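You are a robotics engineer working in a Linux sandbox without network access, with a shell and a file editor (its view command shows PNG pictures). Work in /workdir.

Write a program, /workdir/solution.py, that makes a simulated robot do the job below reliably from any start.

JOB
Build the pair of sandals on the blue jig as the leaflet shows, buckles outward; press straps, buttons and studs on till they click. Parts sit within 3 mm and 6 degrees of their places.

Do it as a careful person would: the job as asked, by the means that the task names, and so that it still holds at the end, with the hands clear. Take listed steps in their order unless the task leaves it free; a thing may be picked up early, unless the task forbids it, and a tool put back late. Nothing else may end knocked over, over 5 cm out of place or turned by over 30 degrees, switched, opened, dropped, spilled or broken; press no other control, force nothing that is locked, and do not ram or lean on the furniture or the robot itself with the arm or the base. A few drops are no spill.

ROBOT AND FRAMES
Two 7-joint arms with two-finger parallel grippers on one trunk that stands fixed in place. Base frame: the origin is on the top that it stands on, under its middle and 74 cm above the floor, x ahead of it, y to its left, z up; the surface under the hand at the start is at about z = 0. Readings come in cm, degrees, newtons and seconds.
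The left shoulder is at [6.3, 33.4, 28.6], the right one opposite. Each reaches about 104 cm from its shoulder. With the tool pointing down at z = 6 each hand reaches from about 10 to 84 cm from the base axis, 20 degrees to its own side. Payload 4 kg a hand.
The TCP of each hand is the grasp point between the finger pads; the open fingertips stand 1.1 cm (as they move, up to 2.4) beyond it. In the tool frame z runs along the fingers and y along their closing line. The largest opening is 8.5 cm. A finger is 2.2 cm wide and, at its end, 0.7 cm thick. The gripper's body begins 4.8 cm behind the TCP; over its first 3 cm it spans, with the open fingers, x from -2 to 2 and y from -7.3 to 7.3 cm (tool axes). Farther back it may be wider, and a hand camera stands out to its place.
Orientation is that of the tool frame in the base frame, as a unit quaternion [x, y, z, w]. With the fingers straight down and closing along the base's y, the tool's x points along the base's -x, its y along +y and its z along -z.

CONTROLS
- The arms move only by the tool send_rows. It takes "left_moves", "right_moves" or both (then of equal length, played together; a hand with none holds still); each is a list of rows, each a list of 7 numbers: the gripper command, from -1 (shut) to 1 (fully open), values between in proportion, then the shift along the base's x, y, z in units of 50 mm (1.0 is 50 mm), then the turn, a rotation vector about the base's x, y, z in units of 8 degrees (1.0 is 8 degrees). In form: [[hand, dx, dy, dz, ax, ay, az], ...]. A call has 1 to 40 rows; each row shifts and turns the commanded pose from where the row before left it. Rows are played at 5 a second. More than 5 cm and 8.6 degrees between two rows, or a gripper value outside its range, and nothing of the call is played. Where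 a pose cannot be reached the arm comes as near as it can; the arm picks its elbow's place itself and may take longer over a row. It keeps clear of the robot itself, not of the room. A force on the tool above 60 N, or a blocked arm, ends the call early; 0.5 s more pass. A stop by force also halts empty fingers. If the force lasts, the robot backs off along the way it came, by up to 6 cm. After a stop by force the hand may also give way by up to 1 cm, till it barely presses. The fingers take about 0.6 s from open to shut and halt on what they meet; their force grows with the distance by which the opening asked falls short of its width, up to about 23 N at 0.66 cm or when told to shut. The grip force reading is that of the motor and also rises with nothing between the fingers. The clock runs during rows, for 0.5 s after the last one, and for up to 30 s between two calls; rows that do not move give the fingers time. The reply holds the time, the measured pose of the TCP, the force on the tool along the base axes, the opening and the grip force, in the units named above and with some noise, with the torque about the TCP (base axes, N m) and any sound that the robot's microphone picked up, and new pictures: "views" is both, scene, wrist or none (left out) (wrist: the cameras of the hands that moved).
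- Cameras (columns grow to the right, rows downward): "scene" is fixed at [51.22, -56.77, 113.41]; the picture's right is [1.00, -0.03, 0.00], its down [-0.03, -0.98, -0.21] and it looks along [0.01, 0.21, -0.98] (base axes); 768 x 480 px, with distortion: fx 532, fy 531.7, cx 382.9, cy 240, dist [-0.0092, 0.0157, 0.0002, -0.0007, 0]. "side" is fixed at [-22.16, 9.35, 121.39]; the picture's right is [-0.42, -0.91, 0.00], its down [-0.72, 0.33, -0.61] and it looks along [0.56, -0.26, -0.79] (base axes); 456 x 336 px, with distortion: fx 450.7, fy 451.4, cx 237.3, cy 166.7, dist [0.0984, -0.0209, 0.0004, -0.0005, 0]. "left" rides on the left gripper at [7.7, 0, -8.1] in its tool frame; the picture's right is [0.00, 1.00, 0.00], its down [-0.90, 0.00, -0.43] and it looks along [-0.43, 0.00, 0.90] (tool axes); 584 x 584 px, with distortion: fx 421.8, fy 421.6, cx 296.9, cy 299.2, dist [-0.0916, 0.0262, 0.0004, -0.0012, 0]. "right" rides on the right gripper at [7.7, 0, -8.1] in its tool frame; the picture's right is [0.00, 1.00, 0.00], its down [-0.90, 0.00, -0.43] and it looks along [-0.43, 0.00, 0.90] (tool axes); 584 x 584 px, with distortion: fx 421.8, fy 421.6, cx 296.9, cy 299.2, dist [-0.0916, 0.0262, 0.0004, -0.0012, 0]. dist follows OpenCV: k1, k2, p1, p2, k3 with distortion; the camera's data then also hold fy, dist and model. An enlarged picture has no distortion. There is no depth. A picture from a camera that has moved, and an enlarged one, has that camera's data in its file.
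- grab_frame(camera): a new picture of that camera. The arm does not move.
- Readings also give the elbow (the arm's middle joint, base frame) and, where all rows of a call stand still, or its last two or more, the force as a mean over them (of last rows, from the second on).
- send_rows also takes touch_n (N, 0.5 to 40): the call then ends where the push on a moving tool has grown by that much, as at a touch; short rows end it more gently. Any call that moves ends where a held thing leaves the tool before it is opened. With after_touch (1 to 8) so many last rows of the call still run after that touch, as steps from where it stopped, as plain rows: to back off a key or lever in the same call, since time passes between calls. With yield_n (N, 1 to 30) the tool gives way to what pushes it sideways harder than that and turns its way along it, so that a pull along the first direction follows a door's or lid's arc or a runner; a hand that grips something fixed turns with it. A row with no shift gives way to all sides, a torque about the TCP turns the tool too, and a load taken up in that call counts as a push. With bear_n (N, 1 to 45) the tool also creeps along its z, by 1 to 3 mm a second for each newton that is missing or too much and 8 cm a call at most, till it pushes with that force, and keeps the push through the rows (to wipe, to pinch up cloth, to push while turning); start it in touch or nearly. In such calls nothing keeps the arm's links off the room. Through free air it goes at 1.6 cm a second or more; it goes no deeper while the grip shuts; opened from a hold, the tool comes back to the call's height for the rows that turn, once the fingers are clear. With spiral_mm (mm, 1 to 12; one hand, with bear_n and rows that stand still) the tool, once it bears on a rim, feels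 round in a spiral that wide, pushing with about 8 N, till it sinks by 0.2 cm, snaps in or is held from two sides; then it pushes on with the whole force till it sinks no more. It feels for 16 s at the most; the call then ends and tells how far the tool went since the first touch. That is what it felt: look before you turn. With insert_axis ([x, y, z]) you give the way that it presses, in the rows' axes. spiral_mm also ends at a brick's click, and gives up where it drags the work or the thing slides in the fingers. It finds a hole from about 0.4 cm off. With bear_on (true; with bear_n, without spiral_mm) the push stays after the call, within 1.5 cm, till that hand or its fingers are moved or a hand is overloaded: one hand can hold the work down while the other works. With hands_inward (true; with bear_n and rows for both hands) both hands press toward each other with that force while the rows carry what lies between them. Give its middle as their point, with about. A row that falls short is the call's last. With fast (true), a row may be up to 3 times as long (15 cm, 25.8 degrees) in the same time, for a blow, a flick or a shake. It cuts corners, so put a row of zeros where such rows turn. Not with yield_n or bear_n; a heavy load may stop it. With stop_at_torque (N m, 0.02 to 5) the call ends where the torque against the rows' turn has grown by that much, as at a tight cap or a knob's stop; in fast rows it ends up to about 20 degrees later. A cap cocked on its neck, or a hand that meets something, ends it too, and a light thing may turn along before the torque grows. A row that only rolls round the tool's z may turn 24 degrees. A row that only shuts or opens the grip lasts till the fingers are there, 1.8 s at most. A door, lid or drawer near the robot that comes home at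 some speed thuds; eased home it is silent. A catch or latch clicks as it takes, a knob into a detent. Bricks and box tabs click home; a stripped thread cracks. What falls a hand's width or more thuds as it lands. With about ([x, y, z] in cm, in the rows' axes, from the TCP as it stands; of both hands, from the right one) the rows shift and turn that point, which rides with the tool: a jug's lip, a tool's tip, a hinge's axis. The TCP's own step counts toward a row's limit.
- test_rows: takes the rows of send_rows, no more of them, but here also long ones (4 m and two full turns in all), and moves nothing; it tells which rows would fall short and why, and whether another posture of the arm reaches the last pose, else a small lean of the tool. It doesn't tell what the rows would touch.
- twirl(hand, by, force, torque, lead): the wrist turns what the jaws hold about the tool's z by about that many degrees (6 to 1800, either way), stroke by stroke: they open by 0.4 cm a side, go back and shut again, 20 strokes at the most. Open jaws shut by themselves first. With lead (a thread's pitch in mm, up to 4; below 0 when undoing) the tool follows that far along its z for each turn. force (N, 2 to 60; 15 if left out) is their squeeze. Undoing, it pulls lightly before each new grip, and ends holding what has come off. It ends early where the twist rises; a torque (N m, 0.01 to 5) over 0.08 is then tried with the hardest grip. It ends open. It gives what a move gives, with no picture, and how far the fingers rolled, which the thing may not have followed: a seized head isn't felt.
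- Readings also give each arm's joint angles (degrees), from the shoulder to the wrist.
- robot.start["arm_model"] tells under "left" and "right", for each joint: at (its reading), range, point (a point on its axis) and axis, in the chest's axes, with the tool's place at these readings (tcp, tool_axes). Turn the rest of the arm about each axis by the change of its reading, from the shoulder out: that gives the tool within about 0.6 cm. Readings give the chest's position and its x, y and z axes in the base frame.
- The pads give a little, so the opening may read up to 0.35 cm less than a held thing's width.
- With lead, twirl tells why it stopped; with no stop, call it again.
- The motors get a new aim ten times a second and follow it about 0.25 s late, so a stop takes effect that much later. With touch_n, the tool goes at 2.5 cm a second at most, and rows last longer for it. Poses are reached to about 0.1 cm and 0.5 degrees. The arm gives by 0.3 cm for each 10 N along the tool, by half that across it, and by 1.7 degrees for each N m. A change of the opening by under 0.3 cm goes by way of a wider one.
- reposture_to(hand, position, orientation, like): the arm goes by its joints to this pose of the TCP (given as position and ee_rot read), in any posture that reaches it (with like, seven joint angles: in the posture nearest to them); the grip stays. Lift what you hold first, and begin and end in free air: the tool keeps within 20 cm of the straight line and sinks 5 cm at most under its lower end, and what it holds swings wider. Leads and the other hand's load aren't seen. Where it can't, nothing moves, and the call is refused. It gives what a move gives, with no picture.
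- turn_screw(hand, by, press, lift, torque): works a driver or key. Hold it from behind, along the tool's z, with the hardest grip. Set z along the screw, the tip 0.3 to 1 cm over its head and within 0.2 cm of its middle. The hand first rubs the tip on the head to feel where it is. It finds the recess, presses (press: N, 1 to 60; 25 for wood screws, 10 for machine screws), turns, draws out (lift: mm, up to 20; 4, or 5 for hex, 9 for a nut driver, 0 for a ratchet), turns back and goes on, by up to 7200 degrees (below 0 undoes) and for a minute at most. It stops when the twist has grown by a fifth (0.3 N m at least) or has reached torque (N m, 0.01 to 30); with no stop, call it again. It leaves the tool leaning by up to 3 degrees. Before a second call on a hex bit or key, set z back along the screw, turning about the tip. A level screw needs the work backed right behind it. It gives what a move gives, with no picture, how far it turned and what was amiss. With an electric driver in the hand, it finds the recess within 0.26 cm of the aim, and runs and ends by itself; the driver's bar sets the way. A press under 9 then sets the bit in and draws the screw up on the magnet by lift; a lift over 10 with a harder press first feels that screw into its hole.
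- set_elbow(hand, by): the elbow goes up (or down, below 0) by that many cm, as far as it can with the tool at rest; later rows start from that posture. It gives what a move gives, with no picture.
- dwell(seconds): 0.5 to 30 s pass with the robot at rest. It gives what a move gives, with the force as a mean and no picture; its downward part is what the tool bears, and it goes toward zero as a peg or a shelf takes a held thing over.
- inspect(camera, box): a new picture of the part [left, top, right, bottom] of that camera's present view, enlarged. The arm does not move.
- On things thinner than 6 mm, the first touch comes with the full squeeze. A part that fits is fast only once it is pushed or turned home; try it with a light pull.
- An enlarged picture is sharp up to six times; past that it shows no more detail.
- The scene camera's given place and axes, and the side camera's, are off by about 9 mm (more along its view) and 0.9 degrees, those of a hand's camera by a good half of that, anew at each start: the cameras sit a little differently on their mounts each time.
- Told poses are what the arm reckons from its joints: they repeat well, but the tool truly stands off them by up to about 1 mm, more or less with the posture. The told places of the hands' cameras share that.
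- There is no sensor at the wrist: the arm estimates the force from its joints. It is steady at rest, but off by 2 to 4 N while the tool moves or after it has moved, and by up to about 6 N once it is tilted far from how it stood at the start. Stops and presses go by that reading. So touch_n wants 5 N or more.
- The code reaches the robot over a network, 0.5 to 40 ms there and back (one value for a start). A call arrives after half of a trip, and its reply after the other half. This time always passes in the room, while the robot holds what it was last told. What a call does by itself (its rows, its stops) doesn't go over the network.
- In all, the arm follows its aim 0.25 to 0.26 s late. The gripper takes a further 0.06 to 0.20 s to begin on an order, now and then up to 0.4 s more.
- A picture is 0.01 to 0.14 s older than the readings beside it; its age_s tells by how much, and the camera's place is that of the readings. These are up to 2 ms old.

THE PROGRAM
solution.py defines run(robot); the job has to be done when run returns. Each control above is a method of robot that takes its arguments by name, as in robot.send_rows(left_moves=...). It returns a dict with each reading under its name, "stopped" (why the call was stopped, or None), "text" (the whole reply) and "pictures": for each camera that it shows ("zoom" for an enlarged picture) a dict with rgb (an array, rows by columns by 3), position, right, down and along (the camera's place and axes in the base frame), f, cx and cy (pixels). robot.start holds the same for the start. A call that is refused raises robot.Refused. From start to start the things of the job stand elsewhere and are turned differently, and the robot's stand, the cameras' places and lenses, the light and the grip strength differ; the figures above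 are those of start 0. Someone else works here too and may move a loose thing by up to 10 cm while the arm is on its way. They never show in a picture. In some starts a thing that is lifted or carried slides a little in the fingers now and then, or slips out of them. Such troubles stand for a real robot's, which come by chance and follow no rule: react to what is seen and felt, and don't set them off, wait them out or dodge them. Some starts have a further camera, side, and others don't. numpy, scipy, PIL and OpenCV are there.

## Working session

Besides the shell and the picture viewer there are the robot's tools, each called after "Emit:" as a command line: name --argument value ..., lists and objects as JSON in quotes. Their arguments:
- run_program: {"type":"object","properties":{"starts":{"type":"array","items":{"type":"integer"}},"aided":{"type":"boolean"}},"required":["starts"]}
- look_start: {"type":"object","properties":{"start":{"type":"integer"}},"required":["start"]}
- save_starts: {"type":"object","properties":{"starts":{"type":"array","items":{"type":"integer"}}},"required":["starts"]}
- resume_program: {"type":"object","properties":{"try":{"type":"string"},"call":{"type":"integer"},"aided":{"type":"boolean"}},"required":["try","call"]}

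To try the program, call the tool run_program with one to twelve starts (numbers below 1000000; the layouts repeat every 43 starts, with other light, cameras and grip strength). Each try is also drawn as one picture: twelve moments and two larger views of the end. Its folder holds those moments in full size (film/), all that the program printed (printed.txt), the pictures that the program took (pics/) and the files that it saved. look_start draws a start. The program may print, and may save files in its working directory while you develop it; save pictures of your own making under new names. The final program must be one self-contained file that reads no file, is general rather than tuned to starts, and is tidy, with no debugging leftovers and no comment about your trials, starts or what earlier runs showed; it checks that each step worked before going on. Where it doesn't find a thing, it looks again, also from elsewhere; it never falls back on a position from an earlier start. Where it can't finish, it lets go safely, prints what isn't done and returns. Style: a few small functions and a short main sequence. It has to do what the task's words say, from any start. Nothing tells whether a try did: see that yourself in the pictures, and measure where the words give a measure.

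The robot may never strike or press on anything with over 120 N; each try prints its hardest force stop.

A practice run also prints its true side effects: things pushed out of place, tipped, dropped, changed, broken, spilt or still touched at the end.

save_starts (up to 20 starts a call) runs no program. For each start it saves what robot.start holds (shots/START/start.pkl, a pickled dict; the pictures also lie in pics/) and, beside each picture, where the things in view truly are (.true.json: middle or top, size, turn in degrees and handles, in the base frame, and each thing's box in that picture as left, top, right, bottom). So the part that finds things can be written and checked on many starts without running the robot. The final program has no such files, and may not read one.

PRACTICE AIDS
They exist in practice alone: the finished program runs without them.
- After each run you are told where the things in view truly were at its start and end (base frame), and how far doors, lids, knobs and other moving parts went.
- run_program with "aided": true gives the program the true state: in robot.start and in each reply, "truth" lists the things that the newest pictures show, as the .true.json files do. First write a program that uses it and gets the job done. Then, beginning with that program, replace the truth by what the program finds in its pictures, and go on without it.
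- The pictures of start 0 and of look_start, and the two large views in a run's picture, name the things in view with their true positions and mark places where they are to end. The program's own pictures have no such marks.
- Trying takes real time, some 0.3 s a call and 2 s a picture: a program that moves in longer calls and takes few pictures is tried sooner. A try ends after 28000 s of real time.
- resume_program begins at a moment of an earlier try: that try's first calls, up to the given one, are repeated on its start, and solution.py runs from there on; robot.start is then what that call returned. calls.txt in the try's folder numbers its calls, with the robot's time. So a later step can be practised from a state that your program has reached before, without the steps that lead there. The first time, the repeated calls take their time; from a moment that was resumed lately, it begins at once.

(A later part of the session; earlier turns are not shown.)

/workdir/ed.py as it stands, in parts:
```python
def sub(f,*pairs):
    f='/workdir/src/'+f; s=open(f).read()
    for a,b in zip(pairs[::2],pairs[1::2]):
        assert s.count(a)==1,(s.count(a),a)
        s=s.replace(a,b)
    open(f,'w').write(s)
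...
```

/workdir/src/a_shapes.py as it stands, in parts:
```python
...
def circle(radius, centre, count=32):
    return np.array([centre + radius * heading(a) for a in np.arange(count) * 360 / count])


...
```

Emit:
run_program --starts '[87,107,94,104,138,143,149,152,153,114]' --aided true

```text
start 87: the program ran to its end; ended at 526 s after 243 calls; force stops 0; side effects: sd cushion r is still touched; picture: runs/035_start87/film.png
truly, at the start (base frame, cm): left sandal sole middle [38.2, -14.0, 1.2], turned -42.0 degrees; left footbed middle [31.1, -4.2, 2.0], turned -66.0 degrees; heel cushion middle [67.4, -12.3, 0.6], turned 165.0 degrees; large flower middle [39.4, 7.7, 2.0], turned -45.0 degrees; small flower middle [35.1, 11.9, 2.0], turned -45.0 degrees; right sandal sole middle [47.1, -50.0, 1.2], turned 50.0 degrees; right footbed middle [77.1, -51.5, 2.0], turned -50.0 degrees; heel cushion middle [68.7, -22.5, 0.6], turned -75.0 degrees; large flower middle [89.0, -40.4, 2.0], turned -7.0 degrees; small flower middle [95.0, -41.1, 2.0], turned -7.0 degrees; left toe strap middle [20.8, -35.6, 3.1], turned -2.0 degrees; left middle strap middle [15.7, -10.7, 3.4], turned 82.0 degrees; left heel strap middle [34.7, -37.8, 2.6], turned 100.0 degrees; flower button middle [55.6, -0.7, 0.6], turned -140.0 degrees; strap stud middle [50.0, 3.1, 0.6], turned -64.0 degrees; right toe strap middle [76.8, -26.3, 3.1], turned 96.0 degrees
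truly, at the end (base frame, cm): left sandal sole middle [38.2, -14.0, 1.2], turned -42.0 degrees; left footbed middle [31.1, -4.2, 2.0], turned -66.0 degrees; heel cushion middle [67.4, -12.3, 0.6], turned 165.0 degrees; large flower middle [39.4, 7.7, 2.0], turned -45.0 degrees; small flower middle [35.1, 11.9, 2.0], turned -45.0 degrees; right sandal sole middle [47.1, -50.0, 1.2], turned 50.0 degrees; right footbed middle [77.1, -51.5, 2.0], turned -50.0 degrees; heel cushion middle [37.6, -12.3, 9.8], turned -51.0 degrees; large flower middle [89.0, -40.4, 2.0], turned -7.0 degrees; small flower middle [95.0, -41.1, 2.0], turned -7.0 degrees; left toe strap middle [20.8, -35.6, 3.1], turned -2.0 degrees; left middle strap middle [15.7, -10.7, 3.4], turned 82.0 degrees; left heel strap middle [34.7, -37.8, 2.6], turned 100.0 degrees; flower button middle [55.6, -0.7, 0.6], turned -140.0 degrees; strap stud middle [50.0, 3.1, 0.6], turned -64.0 degrees; right toe strap middle [76.8, -26.3, 3.1], turned 96.0 degrees
Setb EXP heel cushion 92
Setb EXP heel cushion 180
Setb EXP heel cushion 92
Traceback (most recent call last):
END sim 526 real 902 cpu 96 pics 62

start 107: the program ran to its end; ended at 503 s after 235 calls; force stops 0; side effects: sd cushion r is still touched; picture: runs/035_start107/film.png
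truly, at the start (base frame, cm): left sandal sole middle [15.6, -17.6, 1.2], turned -63.0 degrees; left footbed middle [32.0, -3.0, 2.0], turned -81.0 degrees; heel cushion middle [39.6, 11.8, 0.6], turned -4.0 degrees; large flower middle [48.7, -4.8, 2.0], turned -97.0 degrees; small flower middle [49.5, 1.1, 2.0], turned -97.0 degrees; right sandal sole middle [32.1, -52.2, 1.2], turned -85.0 degrees; right footbed middle [27.9, -65.8, 2.0], turned -76.0 degrees; heel cushion middle [34.2, -73.6, 0.6], turned -94.0 degrees; large flower middle [51.8, -63.4, 2.0], turned -91.0 degrees; small flower middle [51.7, -69.4, 2.0], turned -91.0 degrees; left toe strap middle [12.1, -2.8, 3.1], turned 5.0 degrees; left middle strap middle [33.9, 9.5, 3.4], turned 51.0 degrees; left heel strap middle [12.9, 10.0, 2.6], turned 151.0 degrees; flower button middle [57.3, -3.5, 0.6], turned -34.0 degrees; strap stud middle [44.5, -12.1, 0.6], turned -149.0 degrees; right toe strap middle [47.7, -50.3, 3.1], turned 178.0 degrees
truly, at the end (base frame, cm): left sandal sole middle [15.6, -17.6, 1.2], turned -63.0 degrees; left footbed middle [32.0, -3.0, 2.0], turned -81.0 degrees; heel cushion middle [39.6, 11.8, 0.6], turned -4.0 degrees; large flower middle [48.7, -4.8, 2.0], turned -97.0 degrees; small flower middle [49.5, 1.1, 2.0], turned -97.0 degrees; right sandal sole middle [32.1, -52.2, 1.2], turned -85.0 degrees; right footbed middle [27.9, -65.8, 2.0], turned -76.0 degrees; heel cushion middle [45.1, -6.2, 11.3], turned -113.0 degrees; large flower middle [51.8, -63.4, 2.0], turned -91.0 degrees; small flower middle [51.7, -69.4, 2.0], turned -91.0 degrees; left toe strap middle [12.1, -2.8, 3.1], turned 5.0 degrees; left middle strap middle [33.9, 9.5, 3.4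], turned 51.0 degrees; left heel strap middle [12.9, 10.0, 2.6], turned 151.0 degrees; flower button middle [57.3, -3.5, 0.6], turned -34.0 degrees; strap stud middle [44.5, -12.1, 0.6], turned -149.0 degrees; right toe strap middle [47.7, -50.3, 3.1], turned 178.0 degrees
Setb EXP heel cushion 92
Setb EXP heel cushion 91
Setb EXP heel cushion 180
Traceback (most recent call last):
END sim 503 real 901 cpu 100 pics 55

start 94: the program ran to its end; ended at 491 s after 219 calls; force stops 0; side effects: none; picture: runs/035_start94/film.png
truly, at the start (base frame, cm): left sandal sole middle [31.7, -8.5, 1.2], turned -45.0 degrees; left footbed middle [24.6, -0.7, 2.0], turned -48.0 degrees; heel cushion middle [40.0, 6.1, 0.6], turned -24.0 degrees; large flower middle [30.2, 11.3, 2.0], turned -48.0 degrees; small flower middle [26.2, 15.7, 2.0], turned -48.0 degrees; right sandal sole middle [58.8, -36.9, 1.2], turned -45.0 degrees; right footbed middle [65.3, -42.5, 2.0], turned -45.0 degrees; heel cushion middle [69.8, -17.3, 0.6], turned 76.0 degrees; large flower middle [81.3, -29.5, 2.0], turned -53.0 degrees; small flower middle [84.9, -34.3, 2.0], turned -53.0 degrees; left toe strap middle [38.7, 15.3, 3.1], turned 14.0 degrees; left middle strap middle [17.1, -18.2, 3.4], turned 131.0 degrees; left heel strap middle [15.0, 1.7, 2.6], turned -160.0 degrees; flower button middle [45.0, -1.5, 0.6], turned -88.0 degrees; strap stud middle [67.0, -27.3, 0.6], turned 129.0 degrees; right toe strap middle [68.6, -53.6, 3.1], turned 169.0 degrees
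truly, at the end (base frame, cm): left sandal sole middle [31.7, -8.5, 1.2], turned -45.0 degrees; left footbed middle [24.6, -0.7, 2.0], turned -48.0 degrees; heel cushion middle [40.0, 6.1, 0.6], turned -24.0 degrees; large flower middle [30.2, 11.3, 2.0], turned -48.0 degrees; small flower middle [26.2, 15.7, 2.0], turned -48.0 degrees; right sandal sole middle [58.8, -36.9, 1.2], turned -45.0 degrees; right footbed middle [65.3, -42.5, 2.0], turned -45.0 degrees; heel cushion middle [69.8, -17.3, 0.6], turned 76.0 degrees; large flower middle [81.3, -29.5, 2.0], turned -53.0 degrees; small flower middle [84.9, -34.3, 2.0], turned -53.0 degrees; left toe strap middle [38.7, 15.3, 3.1], turned 14.0 degrees; left middle strap middle [17.1, -18.2, 3.4], turned 131.0 degrees; left heel strap middle [15.0, 1.7, 2.6], turned -160.0 degrees; flower button middle [45.0, -1.5, 0.6], turned -88.0 degrees; strap stud middle [67.0, -27.3, 0.6], turned 129.0 degrees; right toe strap middle [68.6, -53.6, 3.1], turned 169.0 degrees
Setb EXP green stud 91
Setb EXP green stud 180
Setb EXP green stud 90
Traceback (most recent call last):
END sim 491 real 902 cpu 103 pics 55

start 104: the program ran to its end; ended at 472 s after 208 calls; force stops 0; side effects: sd stud r is still touched; picture: runs/035_start104/film.png
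truly, at the start (base frame, cm): left sandal sole middle [33.3, 17.1, 1.2], turned -90.0 degrees; left footbed middle [34.6, 26.9, 2.0], turned -79.0 degrees; heel cushion middle [54.8, -3.3, 0.6], turned -55.0 degrees; large flower middle [55.7, 24.0, 2.0], turned -61.0 degrees; small flower middle [52.7, 29.3, 2.0], turned -61.0 degrees; right sandal sole middle [31.0, -21.8, 1.2], turned -92.0 degrees; right footbed middle [32.1, -31.4, 2.0], turned -96.0 degrees; heel cushion middle [31.6, -38.6, 0.6], turned -54.0 degrees; large flower middle [47.7, -24.2, 2.0], turned -96.0 degrees; small flower middle [47.1, -30.1, 2.0], turned -96.0 degrees; left toe strap middle [37.9, 36.9, 3.1], turned 92.0 degrees; left middle strap middle [18.1, 15.7, 3.4], turned -43.0 degrees; left heel strap middle [16.0, 43.2, 2.6], turned 25.0 degrees; flower button middle [49.6, -6.0, 0.6], turned 172.0 degrees; strap stud middle [52.4, -15.2, 0.6], turned 148.0 degrees; right toe strap middle [14.4, -10.8, 3.1], turned -115.0 degrees
truly, at the end (base frame, cm): left sandal sole middle [33.3, 17.1, 1.2], turned -90.0 degrees; left footbed middle [34.6, 26.9, 2.0], turned -79.0 degrees; heel cushion middle [54.8, -3.3, 0.6], turned -55.0 degrees; large flower middle [55.7, 24.0, 2.0], turned -61.0 degrees; small flower middle [52.7, 29.3, 2.0], turned -61.0 degrees; right sandal sole middle [31.0, -21.8, 1.2], turned -92.0 degrees; right footbed middle [32.1, -31.4, 2.0], turned -96.0 degrees; heel cushion middle [31.6, -38.6, 0.6], turned -54.0 degrees; large flower middle [47.7, -24.2, 2.0], turned -96.0 degrees; small flower middle [47.1, -30.1, 2.0], turned -96.0 degrees; left toe strap middle [37.9, 36.9, 3.1], turned 92.0 degrees; left middle strap middle [18.1, 15.7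, 3.4], turned -43.0 degrees; left heel strap middle [16.0, 43.2, 2.6], turned 25.0 degrees; flower button middle [49.6, -6.0, 0.6], turned 172.0 degrees; strap stud middle [52.4, -15.2, 0.6], turned 148.0 degrees; right toe strap middle [14.4, -10.8, 3.1], turned -115.0 degrees
Setb EXP green stud 90
Setb EXP green stud 90
Setb EXP green stud 91
Traceback (most recent call last):
END sim 472 real 905 cpu 117 pics 54

start 138: the program ran to its end; ended at 524 s after 236 calls; force stops 0; side effects: none; picture: runs/035_start138/film.png
truly, at the start (base frame, cm): left sandal sole middle [7.9, -19.8, 1.2], turned -85.0 degrees; left footbed middle [21.2, -7.5, 2.0], turned -89.0 degrees; heel cushion middle [19.9, 1.3, 0.6], turned -102.0 degrees; large flower middle [39.7, -13.0, 2.0], turned -101.0 degrees; small flower middle [40.8, -7.1, 2.0], turned -101.0 degrees; right sandal sole middle [22.1, -56.5, 1.2], turned -89.0 degrees; right footbed middle [21.9, -66.1, 2.0], turned -87.0 degrees; heel cushion middle [26.5, -22.0, 0.6], turned -111.0 degrees; large flower middle [34.4, -66.6, 2.0], turned -87.0 degrees; small flower middle [34.7, -72.6, 2.0], turned -87.0 degrees; left toe strap middle [48.6, 7.3, 3.1], turned 30.0 degrees; left middle strap middle [7.3, -5.2, 3.4], turned 177.0 degrees; left heel strap middle [10.7, 4.1, 2.6], turned -86.0 degrees; flower button middle [41.1, -37.8, 0.6], turned 76.0 degrees; strap stud middle [34.4, -7.4, 0.6], turned 93.0 degrees; right toe strap middle [9.1, -66.5, 3.1], turned 56.0 degrees
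truly, at the end (base frame, cm): left sandal sole middle [7.9, -19.8, 1.2], turned -85.0 degrees; left footbed middle [21.2, -7.5, 2.0], turned -89.0 degrees; heel cushion middle [19.9, 1.3, 0.6], turned -102.0 degrees; large flower middle [39.7, -13.0, 2.0], turned -101.0 degrees; small flower middle [40.8, -7.1, 2.0], turned -101.0 degrees; right sandal sole middle [22.1, -56.5, 1.2], turned -89.0 degrees; right footbed middle [21.9, -66.1, 2.0], turned -87.0 degrees; heel cushion middle [26.5, -22.0, 0.6], turned -111.0 degrees; large flower middle [34.4, -66.6, 2.0], turned -87.0 degrees; small flower middle [34.7, -72.6, 2.0], turned -87.0 degrees; left toe strap middle [48.6, 7.3, 3.1], turned 30.0 degrees; left middle strap middle [7.3, -5.2, 3.4], turned 177.0 degrees; left heel strap middle [10.7, 4.1, 2.6], turned -86.0 degrees; flower button middle [41.1, -37.8, 0.6], turned 76.0 degrees; strap stud middle [34.4, -7.4, 0.6], turned 93.0 degrees; right toe strap middle [9.1, -66.5, 3.1], turned 56.0 degrees
Setb EXP green button 0
Setb EXP green button 92
Setb EXP green button 89
Traceback (most recent call last):
END sim 524 real 913 cpu 99 pics 57

start 143: the program ran to its end; ended at 542 s after 242 calls; force stops 0; side effects: sd button r is still touched; picture: runs/035_start143/film.png
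truly, at the start (base frame, cm): left sandal sole middle [26.9, 16.9, 1.2], turned 87.0 degrees; left footbed middle [33.7, 26.6, 2.0], turned -88.0 degrees; heel cushion middle [17.2, 2.3, 0.6], turned -27.0 degrees; large flower middle [37.4, 34.4, 2.0], turned -110.0 degrees; small flower middle [39.4, 40.1, 2.0], turned -110.0 degrees; right sandal sole middle [33.0, -21.3, 1.2], turned -94.0 degrees; right footbed middle [34.3, -31.1, 2.0], turned -92.0 degrees; heel cushion middle [31.2, -40.1, 0.6], turned 13.0 degrees; large flower middle [46.8, -34.9, 2.0], turned -92.0 degrees; small flower middle [46.6, -40.9, 2.0], turned -92.0 degrees; left toe strap middle [49.2, 25.2, 3.1], turned -179.0 degrees; left middle strap middle [49.4, 15.9, 3.4], turned -27.0 degrees; left heel strap middle [29.0, 38.9, 2.6], turned -7.0 degrees; flower button middle [4.2, 15.7, 0.6], turned 73.0 degrees; strap stud middle [52.3, -7.8, 0.6], turned -62.0 degrees; right toe strap middle [10.8, -41.0, 3.1], turned -170.0 degrees
truly, at the end (base frame, cm): left sandal sole middle [26.9, 16.9, 1.2], turned 87.0 degrees; left footbed middle [33.7, 26.6, 2.0], turned -88.0 degrees; heel cushion middle [17.2, 2.3, 0.6], turned -27.0 degrees; large flower middle [37.4, 34.4, 2.0], turned -110.0 degrees; small flower middle [39.4, 40.1, 2.0], turned -110.0 degrees; right sandal sole middle [33.0, -21.3, 1.2], turned -94.0 degrees; right footbed middle [34.3, -31.1, 2.0], turned -92.0 degrees; heel cushion middle [31.2, -40.1, 0.6], turned 13.0 degrees; large flower middle [46.8, -34.9, 2.0], turned -92.0 degrees; small flower middle [46.6, -40.9, 2.0], turned -92.0 degrees; left toe strap middle [49.2, 25.2, 3.1], turned -179.0 degrees; left middle strap middle [49.4, 15.9,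 3.4], turned -27.0 degrees; left heel strap middle [29.0, 38.9, 2.6], turned -7.0 degrees; flower button middle [4.2, 15.7, 0.6], turned 73.0 degrees; strap stud middle [52.3, -7.8, 0.6], turned -62.0 degrees; right toe strap middle [10.8, -41.0, 3.1], turned -170.0 degrees
Setb EXP green button 89
Setb EXP green button 180
Setb EXP green button 87
Traceback (most recent call last):
END sim 542 real 903 cpu 105 pics 58

start 149: the program ran to its end; ended at 544 s after 254 calls; force stops 0; side effects: none; picture: runs/035_start149/film.png
truly, at the start (base frame, cm): left sandal sole middle [18.5, 13.7, 1.2], turned -61.0 degrees; left footbed middle [21.3, 26.7, 2.0], turned -95.0 degrees; heel cushion middle [54.7, -5.4, 0.6], turned 5.0 degrees; large flower middle [38.2, 28.7, 2.0], turned -122.0 degrees; small flower middle [41.4, 33.7, 2.0], turned -122.0 degrees; right sandal sole middle [11.6, -6.5, 1.2], turned -171.0 degrees; right footbed middle [29.8, -33.9, 2.0], turned -83.0 degrees; heel cushion middle [29.8, -43.1, 0.6], turned -171.0 degrees; large flower middle [43.8, -35.2, 2.0], turned -63.0 degrees; small flower middle [46.5, -40.5, 2.0], turned -63.0 degrees; left toe strap middle [44.7, 19.7, 3.1], turned 150.0 degrees; left middle strap middle [57.0, 39.8, 3.4], turned 49.0 degrees; left heel strap middle [17.9, 35.8, 2.6], turned -147.0 degrees; flower button middle [51.7, 27.3, 0.6], turned -139.0 degrees; strap stud middle [48.2, -1.9, 0.6], turned 154.0 degrees; right toe strap middle [48.3, -20.7, 3.1], turned -91.0 degrees
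truly, at the end (base frame, cm): left sandal sole middle [18.5, 13.7, 1.2], turned -61.0 degrees; left footbed middle [21.3, 26.7, 2.0], turned -95.0 degrees; heel cushion middle [52.9, 14.8, 0.6], turned 147.0 degrees; large flower middle [38.2, 28.7, 2.0], turned -122.0 degrees; small flower middle [41.4, 33.7, 2.0], turned -122.0 degrees; right sandal sole middle [11.6, -6.5, 1.2], turned -171.0 degrees; right footbed middle [29.8, -33.9, 2.0], turned -83.0 degrees; heel cushion middle [29.8, -43.1, 0.6], turned -171.0 degrees; large flower middle [43.8, -35.2, 2.0], turned -63.0 degrees; small flower middle [46.5, -40.5, 2.0], turned -63.0 degrees; left toe strap middle [44.7, 19.7, 3.1], turned 150.0 degrees; left middle strap middle [57.0, 39.8, 3.4], turned 49.0 degrees; left heel strap middle [17.9, 35.8, 2.6], turned -147.0 degrees; flower button middle [51.7, 27.3, 0.6], turned -139.0 degrees; strap stud middle [48.2, -1.9, 0.6], turned 154.0 degrees; right toe strap middle [48.3, -20.7, 3.1], turned -91.0 degrees
Setb EXP heel cushion 180
Setb EXP heel cushion 91
Setb EXP heel cushion 92
Traceback (most recent call last):
END sim 544 real 900 cpu 108 pics 63

start 152: the program ran to its end; ended at 512 s after 210 calls; force stops 0; side effects: none; picture: runs/035_start152/film.png
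truly, at the start (base frame, cm): left sandal sole middle [26.1, -13.3, 1.2], turned -88.0 degrees; left footbed middle [24.1, -2.4, 2.0], turned -76.0 degrees; heel cushion middle [18.4, 8.6, 0.6], turned 66.0 degrees; large flower middle [45.1, -5.0, 2.0], turned -82.0 degrees; small flower middle [44.3, 0.9, 2.0], turned -82.0 degrees; right sandal sole middle [29.4, -52.3, 1.2], turned -85.0 degrees; right footbed middle [26.3, -63.6, 2.0], turned -78.0 degrees; heel cushion middle [46.1, -41.8, 0.6], turned -57.0 degrees; large flower middle [43.0, -61.9, 2.0], turned -80.0 degrees; small flower middle [44.1, -67.8, 2.0], turned -80.0 degrees; left toe strap middle [40.2, -14.6, 3.1], turned 98.0 degrees; left middle strap middle [46.8, 11.7, 3.4], turned 60.0 degrees; left heel strap middle [11.4, -20.5, 2.6], turned -9.0 degrees; flower button middle [43.3, -22.7, 0.6], turned -68.0 degrees; strap stud middle [46.3, -30.6, 0.6], turned 117.0 degrees; right toe strap middle [51.8, -58.3, 3.1], turned -43.0 degrees
truly, at the end (base frame, cm): left sandal sole middle [26.1, -13.3, 1.2], turned -88.0 degrees; left footbed middle [24.1, -2.4, 2.0], turned -76.0 degrees; heel cushion middle [18.4, 8.6, 0.6], turned 66.0 degrees; large flower middle [45.1, -5.0, 2.0], turned -82.0 degrees; small flower middle [44.3, 0.9, 2.0], turned -82.0 degrees; right sandal sole middle [29.4, -52.3, 1.2], turned -85.0 degrees; right footbed middle [26.3, -63.6, 2.0], turned -78.0 degrees; heel cushion middle [46.1, -41.8, 0.6], turned -57.0 degrees; large flower middle [43.0, -61.9, 2.0], turned -80.0 degrees; small flower middle [44.1, -67.8, 2.0], turned -80.0 degrees; left toe strap middle [40.2, -14.6, 3.1], turned 98.0 degrees; left middle strap middle [46.8, 11.7, 3.4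], turned 60.0 degrees; left heel strap middle [11.4, -20.5, 2.6], turned -9.0 degrees; flower button middle [43.3, -22.7, 0.6], turned -68.0 degrees; strap stud middle [46.3, -30.6, 0.6], turned 117.0 degrees; right toe strap middle [51.8, -58.3, 3.1], turned -43.0 degrees
Setback the fingers missed the green button
Setb EXP green button 89
Setb EXP green button 48
Traceback (most recent call last):
END sim 512 real 911 cpu 131 pics 57

start 153: the program ran to its end; ended at 526 s after 240 calls; force stops 0; side effects: none; picture: runs/035_start153/film.png
truly, at the start (base frame, cm): left sandal sole middle [29.1, -12.4, 1.2], turned 126.0 degrees; left footbed middle [24.6, -1.9, 2.0], turned -45.0 degrees; heel cushion middle [25.7, 13.8, 0.6], turned 168.0 degrees; large flower middle [37.1, 5.2, 2.0], turned -60.0 degrees; small flower middle [34.1, 10.4, 2.0], turned -60.0 degrees; right sandal sole middle [58.5, -35.9, 1.2], turned -47.0 degrees; right footbed middle [67.4, -43.1, 2.0], turned -27.0 degrees; heel cushion middle [55.3, -49.7, 0.6], turned 173.0 degrees; large flower middle [78.4, -33.1, 2.0], turned -47.0 degrees; small flower middle [82.5, -37.5, 2.0], turned -47.0 degrees; left toe strap middle [44.1, -3.3, 3.1], turned 173.0 degrees; left middle strap middle [49.4, 25.4, 3.4], turned 7.0 degrees; left heel strap middle [7.8, -7.9, 2.6], turned 168.0 degrees; flower button middle [42.9, 10.5, 0.6], turned 168.0 degrees; strap stud middle [15.5, 3.3, 0.6], turned -83.0 degrees; right toe strap middle [92.7, -35.1, 3.1], turned 19.0 degrees
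truly, at the end (base frame, cm): left sandal sole middle [29.1, -12.4, 1.2], turned 126.0 degrees; left footbed middle [24.6, -1.9, 2.0], turned -45.0 degrees; heel cushion middle [25.7, 13.8, 0.6], turned 168.0 degrees; large flower middle [37.1, 5.2, 2.0], turned -60.0 degrees; small flower middle [34.1, 10.4, 2.0], turned -60.0 degrees; right sandal sole middle [58.5, -35.9, 1.2], turned -47.0 degrees; right footbed middle [67.4, -43.1, 2.0], turned -27.0 degrees; heel cushion middle [55.3, -49.7, 0.6], turned 173.0 degrees; large flower middle [78.4, -33.1, 2.0], turned -47.0 degrees; small flower middle [82.5, -37.5, 2.0], turned -47.0 degrees; left toe strap middle [44.1, -3.3, 3.1], turned 173.0 degrees; left middle strap middle [49.4, 25.4, 3.4], turned 7.0 degrees; left heel strap middle [7.8, -7.9, 2.6], turned 168.0 degrees; flower button middle [42.9, 10.5, 0.6], turned 168.0 degrees; strap stud middle [15.5, 3.3, 0.6], turned -83.0 degrees; right toe strap middle [92.7, -35.1, 3.1], turned 19.0 degrees
Setb EXP green stud 91
Setb EXP green stud 180
Setb EXP green stud 90
Traceback (most recent call last):
END sim 526 real 901 cpu 109 pics 60

start 114: the program ran to its end; ended at 497 s after 219 calls; force stops 0; side effects: sd button r is still touched; picture: runs/035_start114/film.png
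truly, at the start (base frame, cm): left sandal sole middle [10.9, 12.1, 1.2], turned -1.0 degrees; left footbed middle [25.8, 18.7, 2.0], turned -91.0 degrees; heel cushion middle [51.0, 27.0, 0.6], turned 37.0 degrees; large flower middle [42.0, 23.0, 2.0], turned -90.0 degrees; small flower middle [42.0, 29.0, 2.0], turned -90.0 degrees; right sandal sole middle [4.7, -17.2, 1.2], turned -38.0 degrees; right footbed middle [28.7, -39.4, 2.0], turned -87.0 degrees; heel cushion middle [39.4, -23.0, 0.6], turned -58.0 degrees; large flower middle [48.9, -34.5, 2.0], turned -70.0 degrees; small flower middle [50.9, -40.1, 2.0], turned -70.0 degrees; left toe strap middle [34.2, 35.1, 3.1], turned 92.0 degrees; left middle strap middle [46.8, 7.2, 3.4], turned 171.0 degrees; left heel strap middle [22.7, 29.4, 2.6], turned 146.0 degrees; flower button middle [44.6, 15.4, 0.6], turned -78.0 degrees; strap stud middle [36.8, 8.7, 0.6], turned -115.0 degrees; right toe strap middle [2.7, -44.4, 3.1], turned 88.0 degrees
truly, at the end (base frame, cm): left sandal sole middle [10.9, 12.1, 1.2], turned -1.0 degrees; left footbed middle [25.8, 18.7, 2.0], turned -91.0 degrees; heel cushion middle [51.0, 27.0, 0.6], turned 37.0 degrees; large flower middle [42.0, 23.0, 2.0], turned -90.0 degrees; small flower middle [42.0, 29.0, 2.0], turned -90.0 degrees; right sandal sole middle [4.7, -17.2, 1.2], turned -38.0 degrees; right footbed middle [28.7, -39.4, 2.0], turned -87.0 degrees; heel cushion middle [39.4, -23.0, 0.6], turned -58.0 degrees; large flower middle [48.9, -34.5, 2.0], turned -70.0 degrees; small flower middle [50.9, -40.1, 2.0], turned -70.0 degrees; left toe strap middle [34.2, 35.1, 3.1], turned 92.0 degrees; left middle strap middle [46.8, 7.2, 3.4], turned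 171.0 degrees; left heel strap middle [22.7, 29.4, 2.6], turned 146.0 degrees; flower button middle [44.6, 15.4, 0.6], turned -78.0 degrees; strap stud middle [36.8, 8.7, 0.6], turned -115.0 degrees; right toe strap middle [2.7, -44.4, 3.1], turned 88.0 degrees
Setb EXP green button 93
Setback the fingers missed the green button
Setb EXP green button 180
Traceback (most recent call last):
END sim 498 real 901 cpu 113 pics 56
```

```bash
cd /workdir && grep -E 'EXP|FACE|PLAN|Setback' runs/035_*152/log.txt | cut -c1-220 | head -40; echo ----; grep -E 'EXP|FACE|PLAN|Setback' runs/035_*114/log.txt | cut -c1-220 | head -40
```

```text
Setb EXP green button 0
PLAN green button [ 45.62 -17.63  -0.  ] [ 0.  -0.  -2.8] 1.0 right tilt 50 cost 3621 511 RELAY [ 46.04 -48.89   0.73] [-92.   0.   0.] cpu 5.0
Setb EXP green button 92
PLAN green button [ 46.11 -48.84   0.79] [-91.9 -12.6  -0.4] 1.0 right tilt 20 cost 1608 464 RELAY [ 44.04 -36.14   1.22] [-154.6   -6.6   28.5] cpu 4.3
Setb EXP green button 180
PLAN green button [ 43.78 -35.47   1.21] [-180.     0.   -15.4] 1.0 left tilt 30 cost 1837 654 RELAY [ 46.04 -49.46   0.7 ] [-89.   0. 180.] cpu 4.1
Setb EXP green button 91
FACE
PLAN green button [ 46.04 -49.3    0.7 ] [-91.3  18.6 178.8] 1.0 right tilt 37 cost 1364 30 RELAY [ 44.62 -54.53   0.7 ] [-88.9 -18.4 -71.9] cpu 2.9
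Setback the fingers missed the green button
Setb EXP green button 90
PLAN green button [ 30.29 -45.13   0.69] [90.2  0.6 -5.7] 1.0 left tilt 30 cost 1940 471 RELAY [ 44.16 -36.74   1.22] [162.2   0.  -90. ] cpu 4.5
Setback the fingers missed the green button
Setb EXP green button 89
PLAN green button [ 30.53 -45.17   0.74] [ 88.5 -17.4  -5.9] 1.0 left tilt 30 cost 2202 584 RELAY [37.25 -6.26  1.21] [161.2  -4.9 105.8] cpu 4.3
Setb EXP green button 48
PLAN green button [38.81 -5.05  0.28] [ 47.5  -0.4 -12.3] 0.83 left tilt 50 cost 2177 675 RELAY [ 46.04 -48.45   1.2 ] [139.5   0.  180. ] cpu 3.3
----
Setb EXP green button 0
PLAN green button [ 40.23 -34.52  -0.  ] [-0.   0.  -1.4] 1.0 left tilt 58 cost 3383 520 RELAY [ 46.14 -25.55   0.84] [ 104.    44.1 -170.1] cpu 3.9
Setb EXP green button 118
PLAN green button [ 46.05 -25.2    1.05] [ 125.3   35.8 -156.9] 1.0 right tilt 3 cost 1536 383 RELAY [ 40.1  -30.73   1.21] [ 165.6   14.  -136.8] cpu 5.3
Setb EXP green button 90
PLAN green button [ 40.22 -32.04   0.67] [  90.4  -15.3 -177.9] 0.98 right tilt 20 cost 1609 391 RELAY [ 44.36 -14.94   1.23] [153.2  -6.9 151.6] cpu 4.6
Setb EXP green button 90
PLAN green button [ 44.87 -12.33   0.73] [ 90.   11.4 -10.3] 1.0 left tilt 20 cost 1626 357 RELAY [ 37.95 -30.91   1.23] [ 152.8    7.  -151.7] cpu 4.7
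Setb EXP green button 180
PLAN green button [ 37.86 -30.31   1.21] [-180.     0.   -12.9] 1.0 left tilt 30 cost 1829 535 RELAY [ 44.03 -16.18   0.7 ] [-88.8 -30.  164.4] cpu 5.3
Setb EXP green button 93
FACE
PLAN green button [ 44.07 -15.97   0.72] [-93.6 -26.2 168.1] 1.0 left tilt 43 cost 1029 18 RELAY [39.03 14.8   0.7 ] [-87.2 -69.2 -68.4] cpu 3.0
Setback the fingers missed the green button
Setb EXP green button 180
PLAN green button [ 44.02 -17.23   1.21] [-180.    -0.    28.7] 1.0 left tilt 30 cost 1833 619 RELAY [48.21 11.79  0.7 ] [ 86.1  75.  -18.7] cpu 4.3
```

```bash
cd /workdir && diff -r src_034 src | head -150; cat build.sh; wc -l src/*.py
```

```text
diff -r src_034/a_shapes.py src/a_shapes.py
109a110
>     pitch: float = 0.0      # 90: the closing line runs from face to face
287,288c288,291
<     width = 2 * max(radius for radius, _ in profile)
<     grips = [Grip(grip_height * Z, a, width, 0.25) for a in range(0, 180, 15)]
---
>     radius, height = np.max(profile, axis=0)
>     grips = [Grip(grip_height * Z, a, 2 * radius, 0.25) for a in range(0, 180, 15)]
>     grips += [Grip(point, 0, height, 0.5, risk=300, mounts=False, leans=(65, 115), pitch=90)
>               for point in circle(1.0, (height / 2 - 0.4) * Z, 12)]
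diff -r src_034/f_plan.py src/f_plan.py
42a43
>     A round part on its crown is taken so far from that corner that, laid on its side, it meets the table first.
53,54c54,57
<         hold, side = frame(point, (grip.angle + flip) * Z), np.copysign(1, tilt)
<         hold = hold @ frame(turn=np.degrees(np.arctan2(up @ hold[:3, 0], up[2])) * Y)
---
>         if part.shape.period == 30 and lean(part.pose) > 135 and abs(tilt) >= 30:
>             from_corner = 0.58 * cos / sin
>         hold, side = frame(point, grip.pitch * Y) @ frame(turn=(grip.angle + flip) * Z), np.copysign(1, tilt)
>         hold = hold @ frame(turn=np.degrees(np.arctan2(up @ hold[:3, 0], up @ hold[:3, 2])) * Y)
diff -r src_034/g_work.py src/g_work.py
258c258
<     for _ in range(20):
---
>     for _ in range(30):
cd /workdir; cat src/[a-y]_*.py > core.py; if [ "$1" = final ]; then cp core.py solution.py; else cat core.py src/z_dev.py > solution.py; fi; python3 -c "import solution"
   356 src/a_shapes.py
   289 src/b_vision.py
   190 src/c_arm.py
   188 src/d_bench.py
   324 src/e_know.py
   258 src/f_plan.py
   284 src/g_work.py
   137 src/z_dev.py
  2026 total
```

```bash
cd /workdir && sed -n 95,125p src/a_shapes.py; sed -n 275,356p src/a_shapes.py; for s in 87 149 94 153 143; do echo == $s; grep -E -A2 'FACE' runs/035_*t$s/log.txt | cut -c1-200 | head -12; done
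```

```text
# ---------------------------------------------------------------- the parts

@dataclass
class Grip:
    """Where the fingers take a part, in the part's own frame."""
    point: tuple            # midway between the spots that the pads bear on
    angle: float            # heading of the closing line
    width: float
    depth: float            # how far below the point the fingertips reach
    span: float = 0.0       # over what length the pads have to bear
    risk: float = 0.0       # a cost for grips that are second choice
    mounts: bool = True     # False: good only for bringing the part nearer
    leans: tuple = (0, 181)     # how far the part may be tipped over
    pitch: float = 0.0      # 90: the closing line runs from face to face


@dataclass(eq=False)
class Shape:
    """A kind of thing. Its frame lies under it, y toward the toe, x outward on the right foot."""
    name: str
    colour: str
    solids: list                # convex pieces, as their corners
    rims: np.ndarray = None     # edges of a flat top; without them the silhouette is used
    grips: list = field(default_factory=list)
    period: float = 360         # a turn by this much changes nothing
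    levels: tuple = (0.0,)      # heights at which it is laid out
    buckle: np.ndarray = None
    under_edge: tuple = None    # radii just on and just off the flat underside of a round part
    lie: np.ndarray = field(default_factory=frame)      # its pose when it shows this colour and these rims
    return Shape('right heel strap', 'pink', solids, grips=grips + leg_grips(foot, 1.6), buckle=foot + [0.25, 0, 4.4])


def flower_shape(name, colour, radius):
    reach, petal, profile = 0.635 * radius, 0.365 * radius, ((0.94, 0), (1, 0.12), (1, 0.35), (0.9, 0.5))
    solids = [np.vstack([circle(k * petal, k * reach * heading(a) + z * Z) for k, z in profile]) for a in range(0, 360, 60)]
    grips = [Grip(0.2 * Z, a, 1.83 * radius + 0.05, 0.22, reach + 0.3) for a in (30, 90, 150)]
    grips += [Grip(0.2 * Z, a, 2 * radius, 0.22, risk=120) for a in (0, 60, 120)]
    return Shape(name, colour, solids + [lathe((reach, 0), (reach, 0.5))], grips=grips, period=60, levels=(1.7, 0.0),
                 under_edge=(0.92 * radius, 0.965 * radius))


def round_shape(name, colour, grip_height, under_edge, profile):
    radius, height = np.max(profile, axis=0)
    grips = [Grip(grip_height * Z, a, 2 * radius, 0.25) for a in range(0, 180, 15)]
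    grips += [Grip(point, 0, height, 0.5, risk=300, mounts=False, leans=(65, 115), pitch=90)
              for point in circle(1.0, (height / 2 - 0.4) * Z, 12)]
    return Shape(name, colour, [lathe(*profile)], grips=grips, period=30, under_edge=under_edge)


def cap_shape(name, colour, radius):
    profile = (radius, 0), (radius, 0.85), (0.83 * radius, 1.08), (0.3 * radius, 1.21)
    return round_shape(name, colour, 0.55, (0.42, 0.2), profile)


def pair(shape):
    return shape.mirrored, shape


WALL = Shape('wall', 'green', [block((-150, 0, -50), (150, 30, 150))], rim(oblong([0, 50, 0], 100, 100, 3))[-31:-1])
LEAFLET = Shape('leaflet', 'white', [block((-21.6, 0, -14), (21.6, 30.5, 0.4))], rim(oblong([0, 14.85, 0], 42, 29.7, 3)))
SPOT = Shape('spot', 'black', [np.zeros((1, 3))], grips=[Grip(0 * Z, a, 0, 0) for a in range(0, 180, 20)])
JIG = jig_shape()
SOLES = pair(sole_shape())
OVERTURNED = dict(zip(SOLES, pair(overturned(SOLES[1]))))
CUSHION = round_shape('heel cushion', 'amber', 1.0, (0.9, 1.02), ((1.0, 0), (1.105, 0.25), (1.105, 1.13), (0.5, 1.29)))
FOOTBEDS = pair(footbed_shape())
HEEL_STRAPS = pair(heel_shape())
MIDDLE_STRAPS = pair(arch_shape('right middle strap', 2.465, 5.77, 6.7))
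TOE_STRAPS = pair(arch_shape('right toe strap', 3.255, 4.27, 6.2))
ARCHES = MIDDLE_STRAPS + TOE_STRAPS
LARGE_FLOWER = flower_shape('large flower', 'white', 1.7)
SMALL_FLOWER = flower_shape('small flower', 'purple', 1.2)
BUTTONS = cap_shape('yellow button', 'amber', 0.7), cap_shape('green button', 'green', 0.7)
STUDS = cap_shape('yellow stud', 'amber', 1.0), cap_shape('green stud', 'green', 1.0)
CLICKING = HEEL_STRAPS + ARCHES + BUTTONS + STUDS
PARTS = [*SOLES, *FOOTBEDS, *CLICKING] + 2 * [CUSHION, LARGE_FLOWER, SMALL_FLOWER]


@dataclass(eq=False)
class Thing:
    shape: Shape
    pose: np.ndarray
    support: float = 0.0        # the share of its edges that were found where they belong
    examined: bool = False

    @property
    def credible(self):
        """Whether it fits well enough to count as found."""
        easily_mistaken = self.shape.period == 30 and lean(self.pose) > 1
        return self.support > (0.4 if self.shape.buckle is not None else 0.66 if easily_mistaken else 0.55)

    @property
    def certain(self):
        """Whether it fits so well that nothing else needs to be tried."""
        return self.support > {360: 0.65, 60: 0.78, 30: 0.9}[self.shape.period]

    @property
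    def centre(self):
        return apply(self.pose, self.shape.centre)

    @property
    def corners(self):
        return apply(self.pose, self.shape.corners)

    def turned(self, turn):
        return replace(self, pose=frame(self.centre, turn) @ frame(-self.centre) @ self.pose)

    def leaning(self, angle):
        return self.turned((lean(self.pose) - angle) * unit(np.cross(self.pose[:3, 2], Z)))


== 87
FACE
PLAN heel cushion [49.66 -4.63  1.1 ] [ 91.9 -16.1  28. ] 1.0 left tilt 43 cost 1052 14 RELAY [ 26.11 -22.39   1.1 ] [88.9 26.9 71.4] cpu 2.3
   #234 t502 repo r p[ 26.55 -57.61  54.79] F[ 2.  1. -1.] gap 8.52 [-42   0   9  62   0 110 -99] 
== 149
FACE
PLAN heel cushion [ 29.6  -21.29   1.11] [ -91.2   12.7 -147.7] 1.0 left tilt 43 cost 1110 13 RELAY [51.79 10.7   1.1 ] [ -88.2   55.7 -144.3] cpu 4.8
   #207 t448 repo l p[ 37.51 -17.28  14.47] F[1. 1. 0.] gap 8.52 [ 37  57  -3  60 -38  82 120] 
== 94
FACE
PLAN green stud [ 48.48 -45.53   1.06] [ -86.2  -86.4 -138.9] 1.0 right tilt 43 cost 1055 12 RELAY [60.22 -8.03  1.  ] [-88.6 -43.4 -92.5] cpu 2.3
   #116 t278 repo l p[37.31 26.38 54.79] F[-0.  0.  0.] gap 8.53 [ 16   0   5  62   0 110  26] 
== 153
FACE
PLAN green stud [ 34.26 -49.59   1.06] [-89.8  14.8 -15.2] 1.0 right tilt 30 cost 1860 12 RELAY [ 47.69 -43.78   1.  ] [-89.  -15.2  14.9] cpu 2.5
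   #138 t317 repo r p[ 39.58 -50.53  14.5 ] F[-1. -2.  1.] gap 8.50 [-24  42   1  85   4  83   8] 
== 143
FACE
PLAN green button [ 51.33 -14.86   0.61] [89.4  0.9 -0.6] 1.0 left tilt 43 cost 1035 17 RELAY [13.76 -5.07  0.7 ] [88.6 43.9 42.9] cpu 2.1
   #143 t324 repo r p[ 37.31 -26.33  54.82] F[ 0. -1. -1.] gap 8.53 [ 12   0   0  62   0 110 -90] 
```

```bash
cd /workdir && python3 - <<'E'
from ed import *
sub('a_shapes.py','for point in circle(1.0, (height / 2 - 0.4) * Z, 12)]','for point in circle(min(radius, 1.0), (height / 2 - 0.4) * Z, 12)]')
E
sh build.sh final && wc solution.py && sed -n 1,40p solution.py && python3 - <<'E'
import ast,re
s=open('/workdir/solution.py').read()
t=ast.parse(s)
names=[]
for n in ast.walk(t):
    if isinstance(n,(ast.FunctionDef,ast.ClassDef)): names.append(n.name)
for n in t.body:
    if isinstance(n,ast.Assign):
        for x in ast.walk(n.targets[0]):
            if isinstance(x,ast.Name): names.append(x.id)
    if isinstance(n,(ast.Import,ast.ImportFrom)):
        names+= [a.asname or a.name for a in n.names]
print('unused:',[n for n in set(names) if len(re.findall(r'\b'+n+r'\b',s))<2])
print('max line',max(map(len,s.splitlines())))
print([l for l in s.splitlines() if re.search(r'truth|open\(|pickle|imwrite|debug|start \d|trial|earlier run',l)])
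print([l.strip() for l in s.splitlines() if 'print(' in l])
E
sed -n '/^def run/,$p' solution.py; rm -rf src_036; cp -r src src_036
```

```text
 1889 12024 94520 solution.py
"""Build a pair of sandals on the blue jig, in the order that the leaflet shows.

Lengths are in cm and angles in degrees. A pose is a 4 x 4 matrix, in the base frame
unless its name says otherwise.
"""
from contextlib import suppress
from dataclasses import dataclass, field, replace
from functools import cached_property, lru_cache
from itertools import islice, product, takewhile
from operator import itemgetter

import cv2
import numpy as np
from numpy.linalg import inv, norm
from scipy.interpolate import CubicSpline
from scipy.ndimage import gaussian_filter1d
from scipy.optimize import least_squares
from scipy.spatial import KDTree
from scipy.spatial.distance import cdist
from scipy.spatial.transform import Rotation

X, Y, Z = np.eye(3)


class Setback(Exception):
    """A step did not work out as it was tried."""


# ---------------------------------------------------------------- geometry

def frame(shift=(0, 0, 0), turn=(0, 0, 0)):
    """The pose with this origin and this rotation vector."""
    pose = np.eye(4)
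    pose[:3, :3] = cv2.Rodrigues(np.radians(turn))[0]
    pose[:3, 3] = shift
    return pose


def apply(pose, points):
    return np.asarray(points) @ pose[:3, :3].T + pose[:3, 3]
unused: []
max line 129
[]
["print(f'Setback: {setback}.')", "print('Both sandals are built.' if fast else 'Not done: a joint came apart and did not click again.')", 'print(f\'Not done, since {setback}. Still to be mounted: {missing or "all parts"}.\')']
def run(robot):
    bench, steps = Bench(robot), []
    try:
        get_to_know(bench)
        steps = list(zip(seats_of(bench.jig, 0), seats_of(bench.jig, 1)))
        for seats in steps:
            do_step(bench, seats)
            fast = make_fast(bench)
        print('Both sandals are built.' if fast else 'Not done: a joint came apart and did not click again.')
    except Setback as setback:
        missing = ', '.join(seat.shape.name for seat in sum(steps, ()) if seat.thing is None)
        print(f'Not done, since {setback}. Still to be mounted: {missing or "all parts"}.')
    for arm in bench.arms:
        with suppress(Setback):
            bench.park(arm)
```

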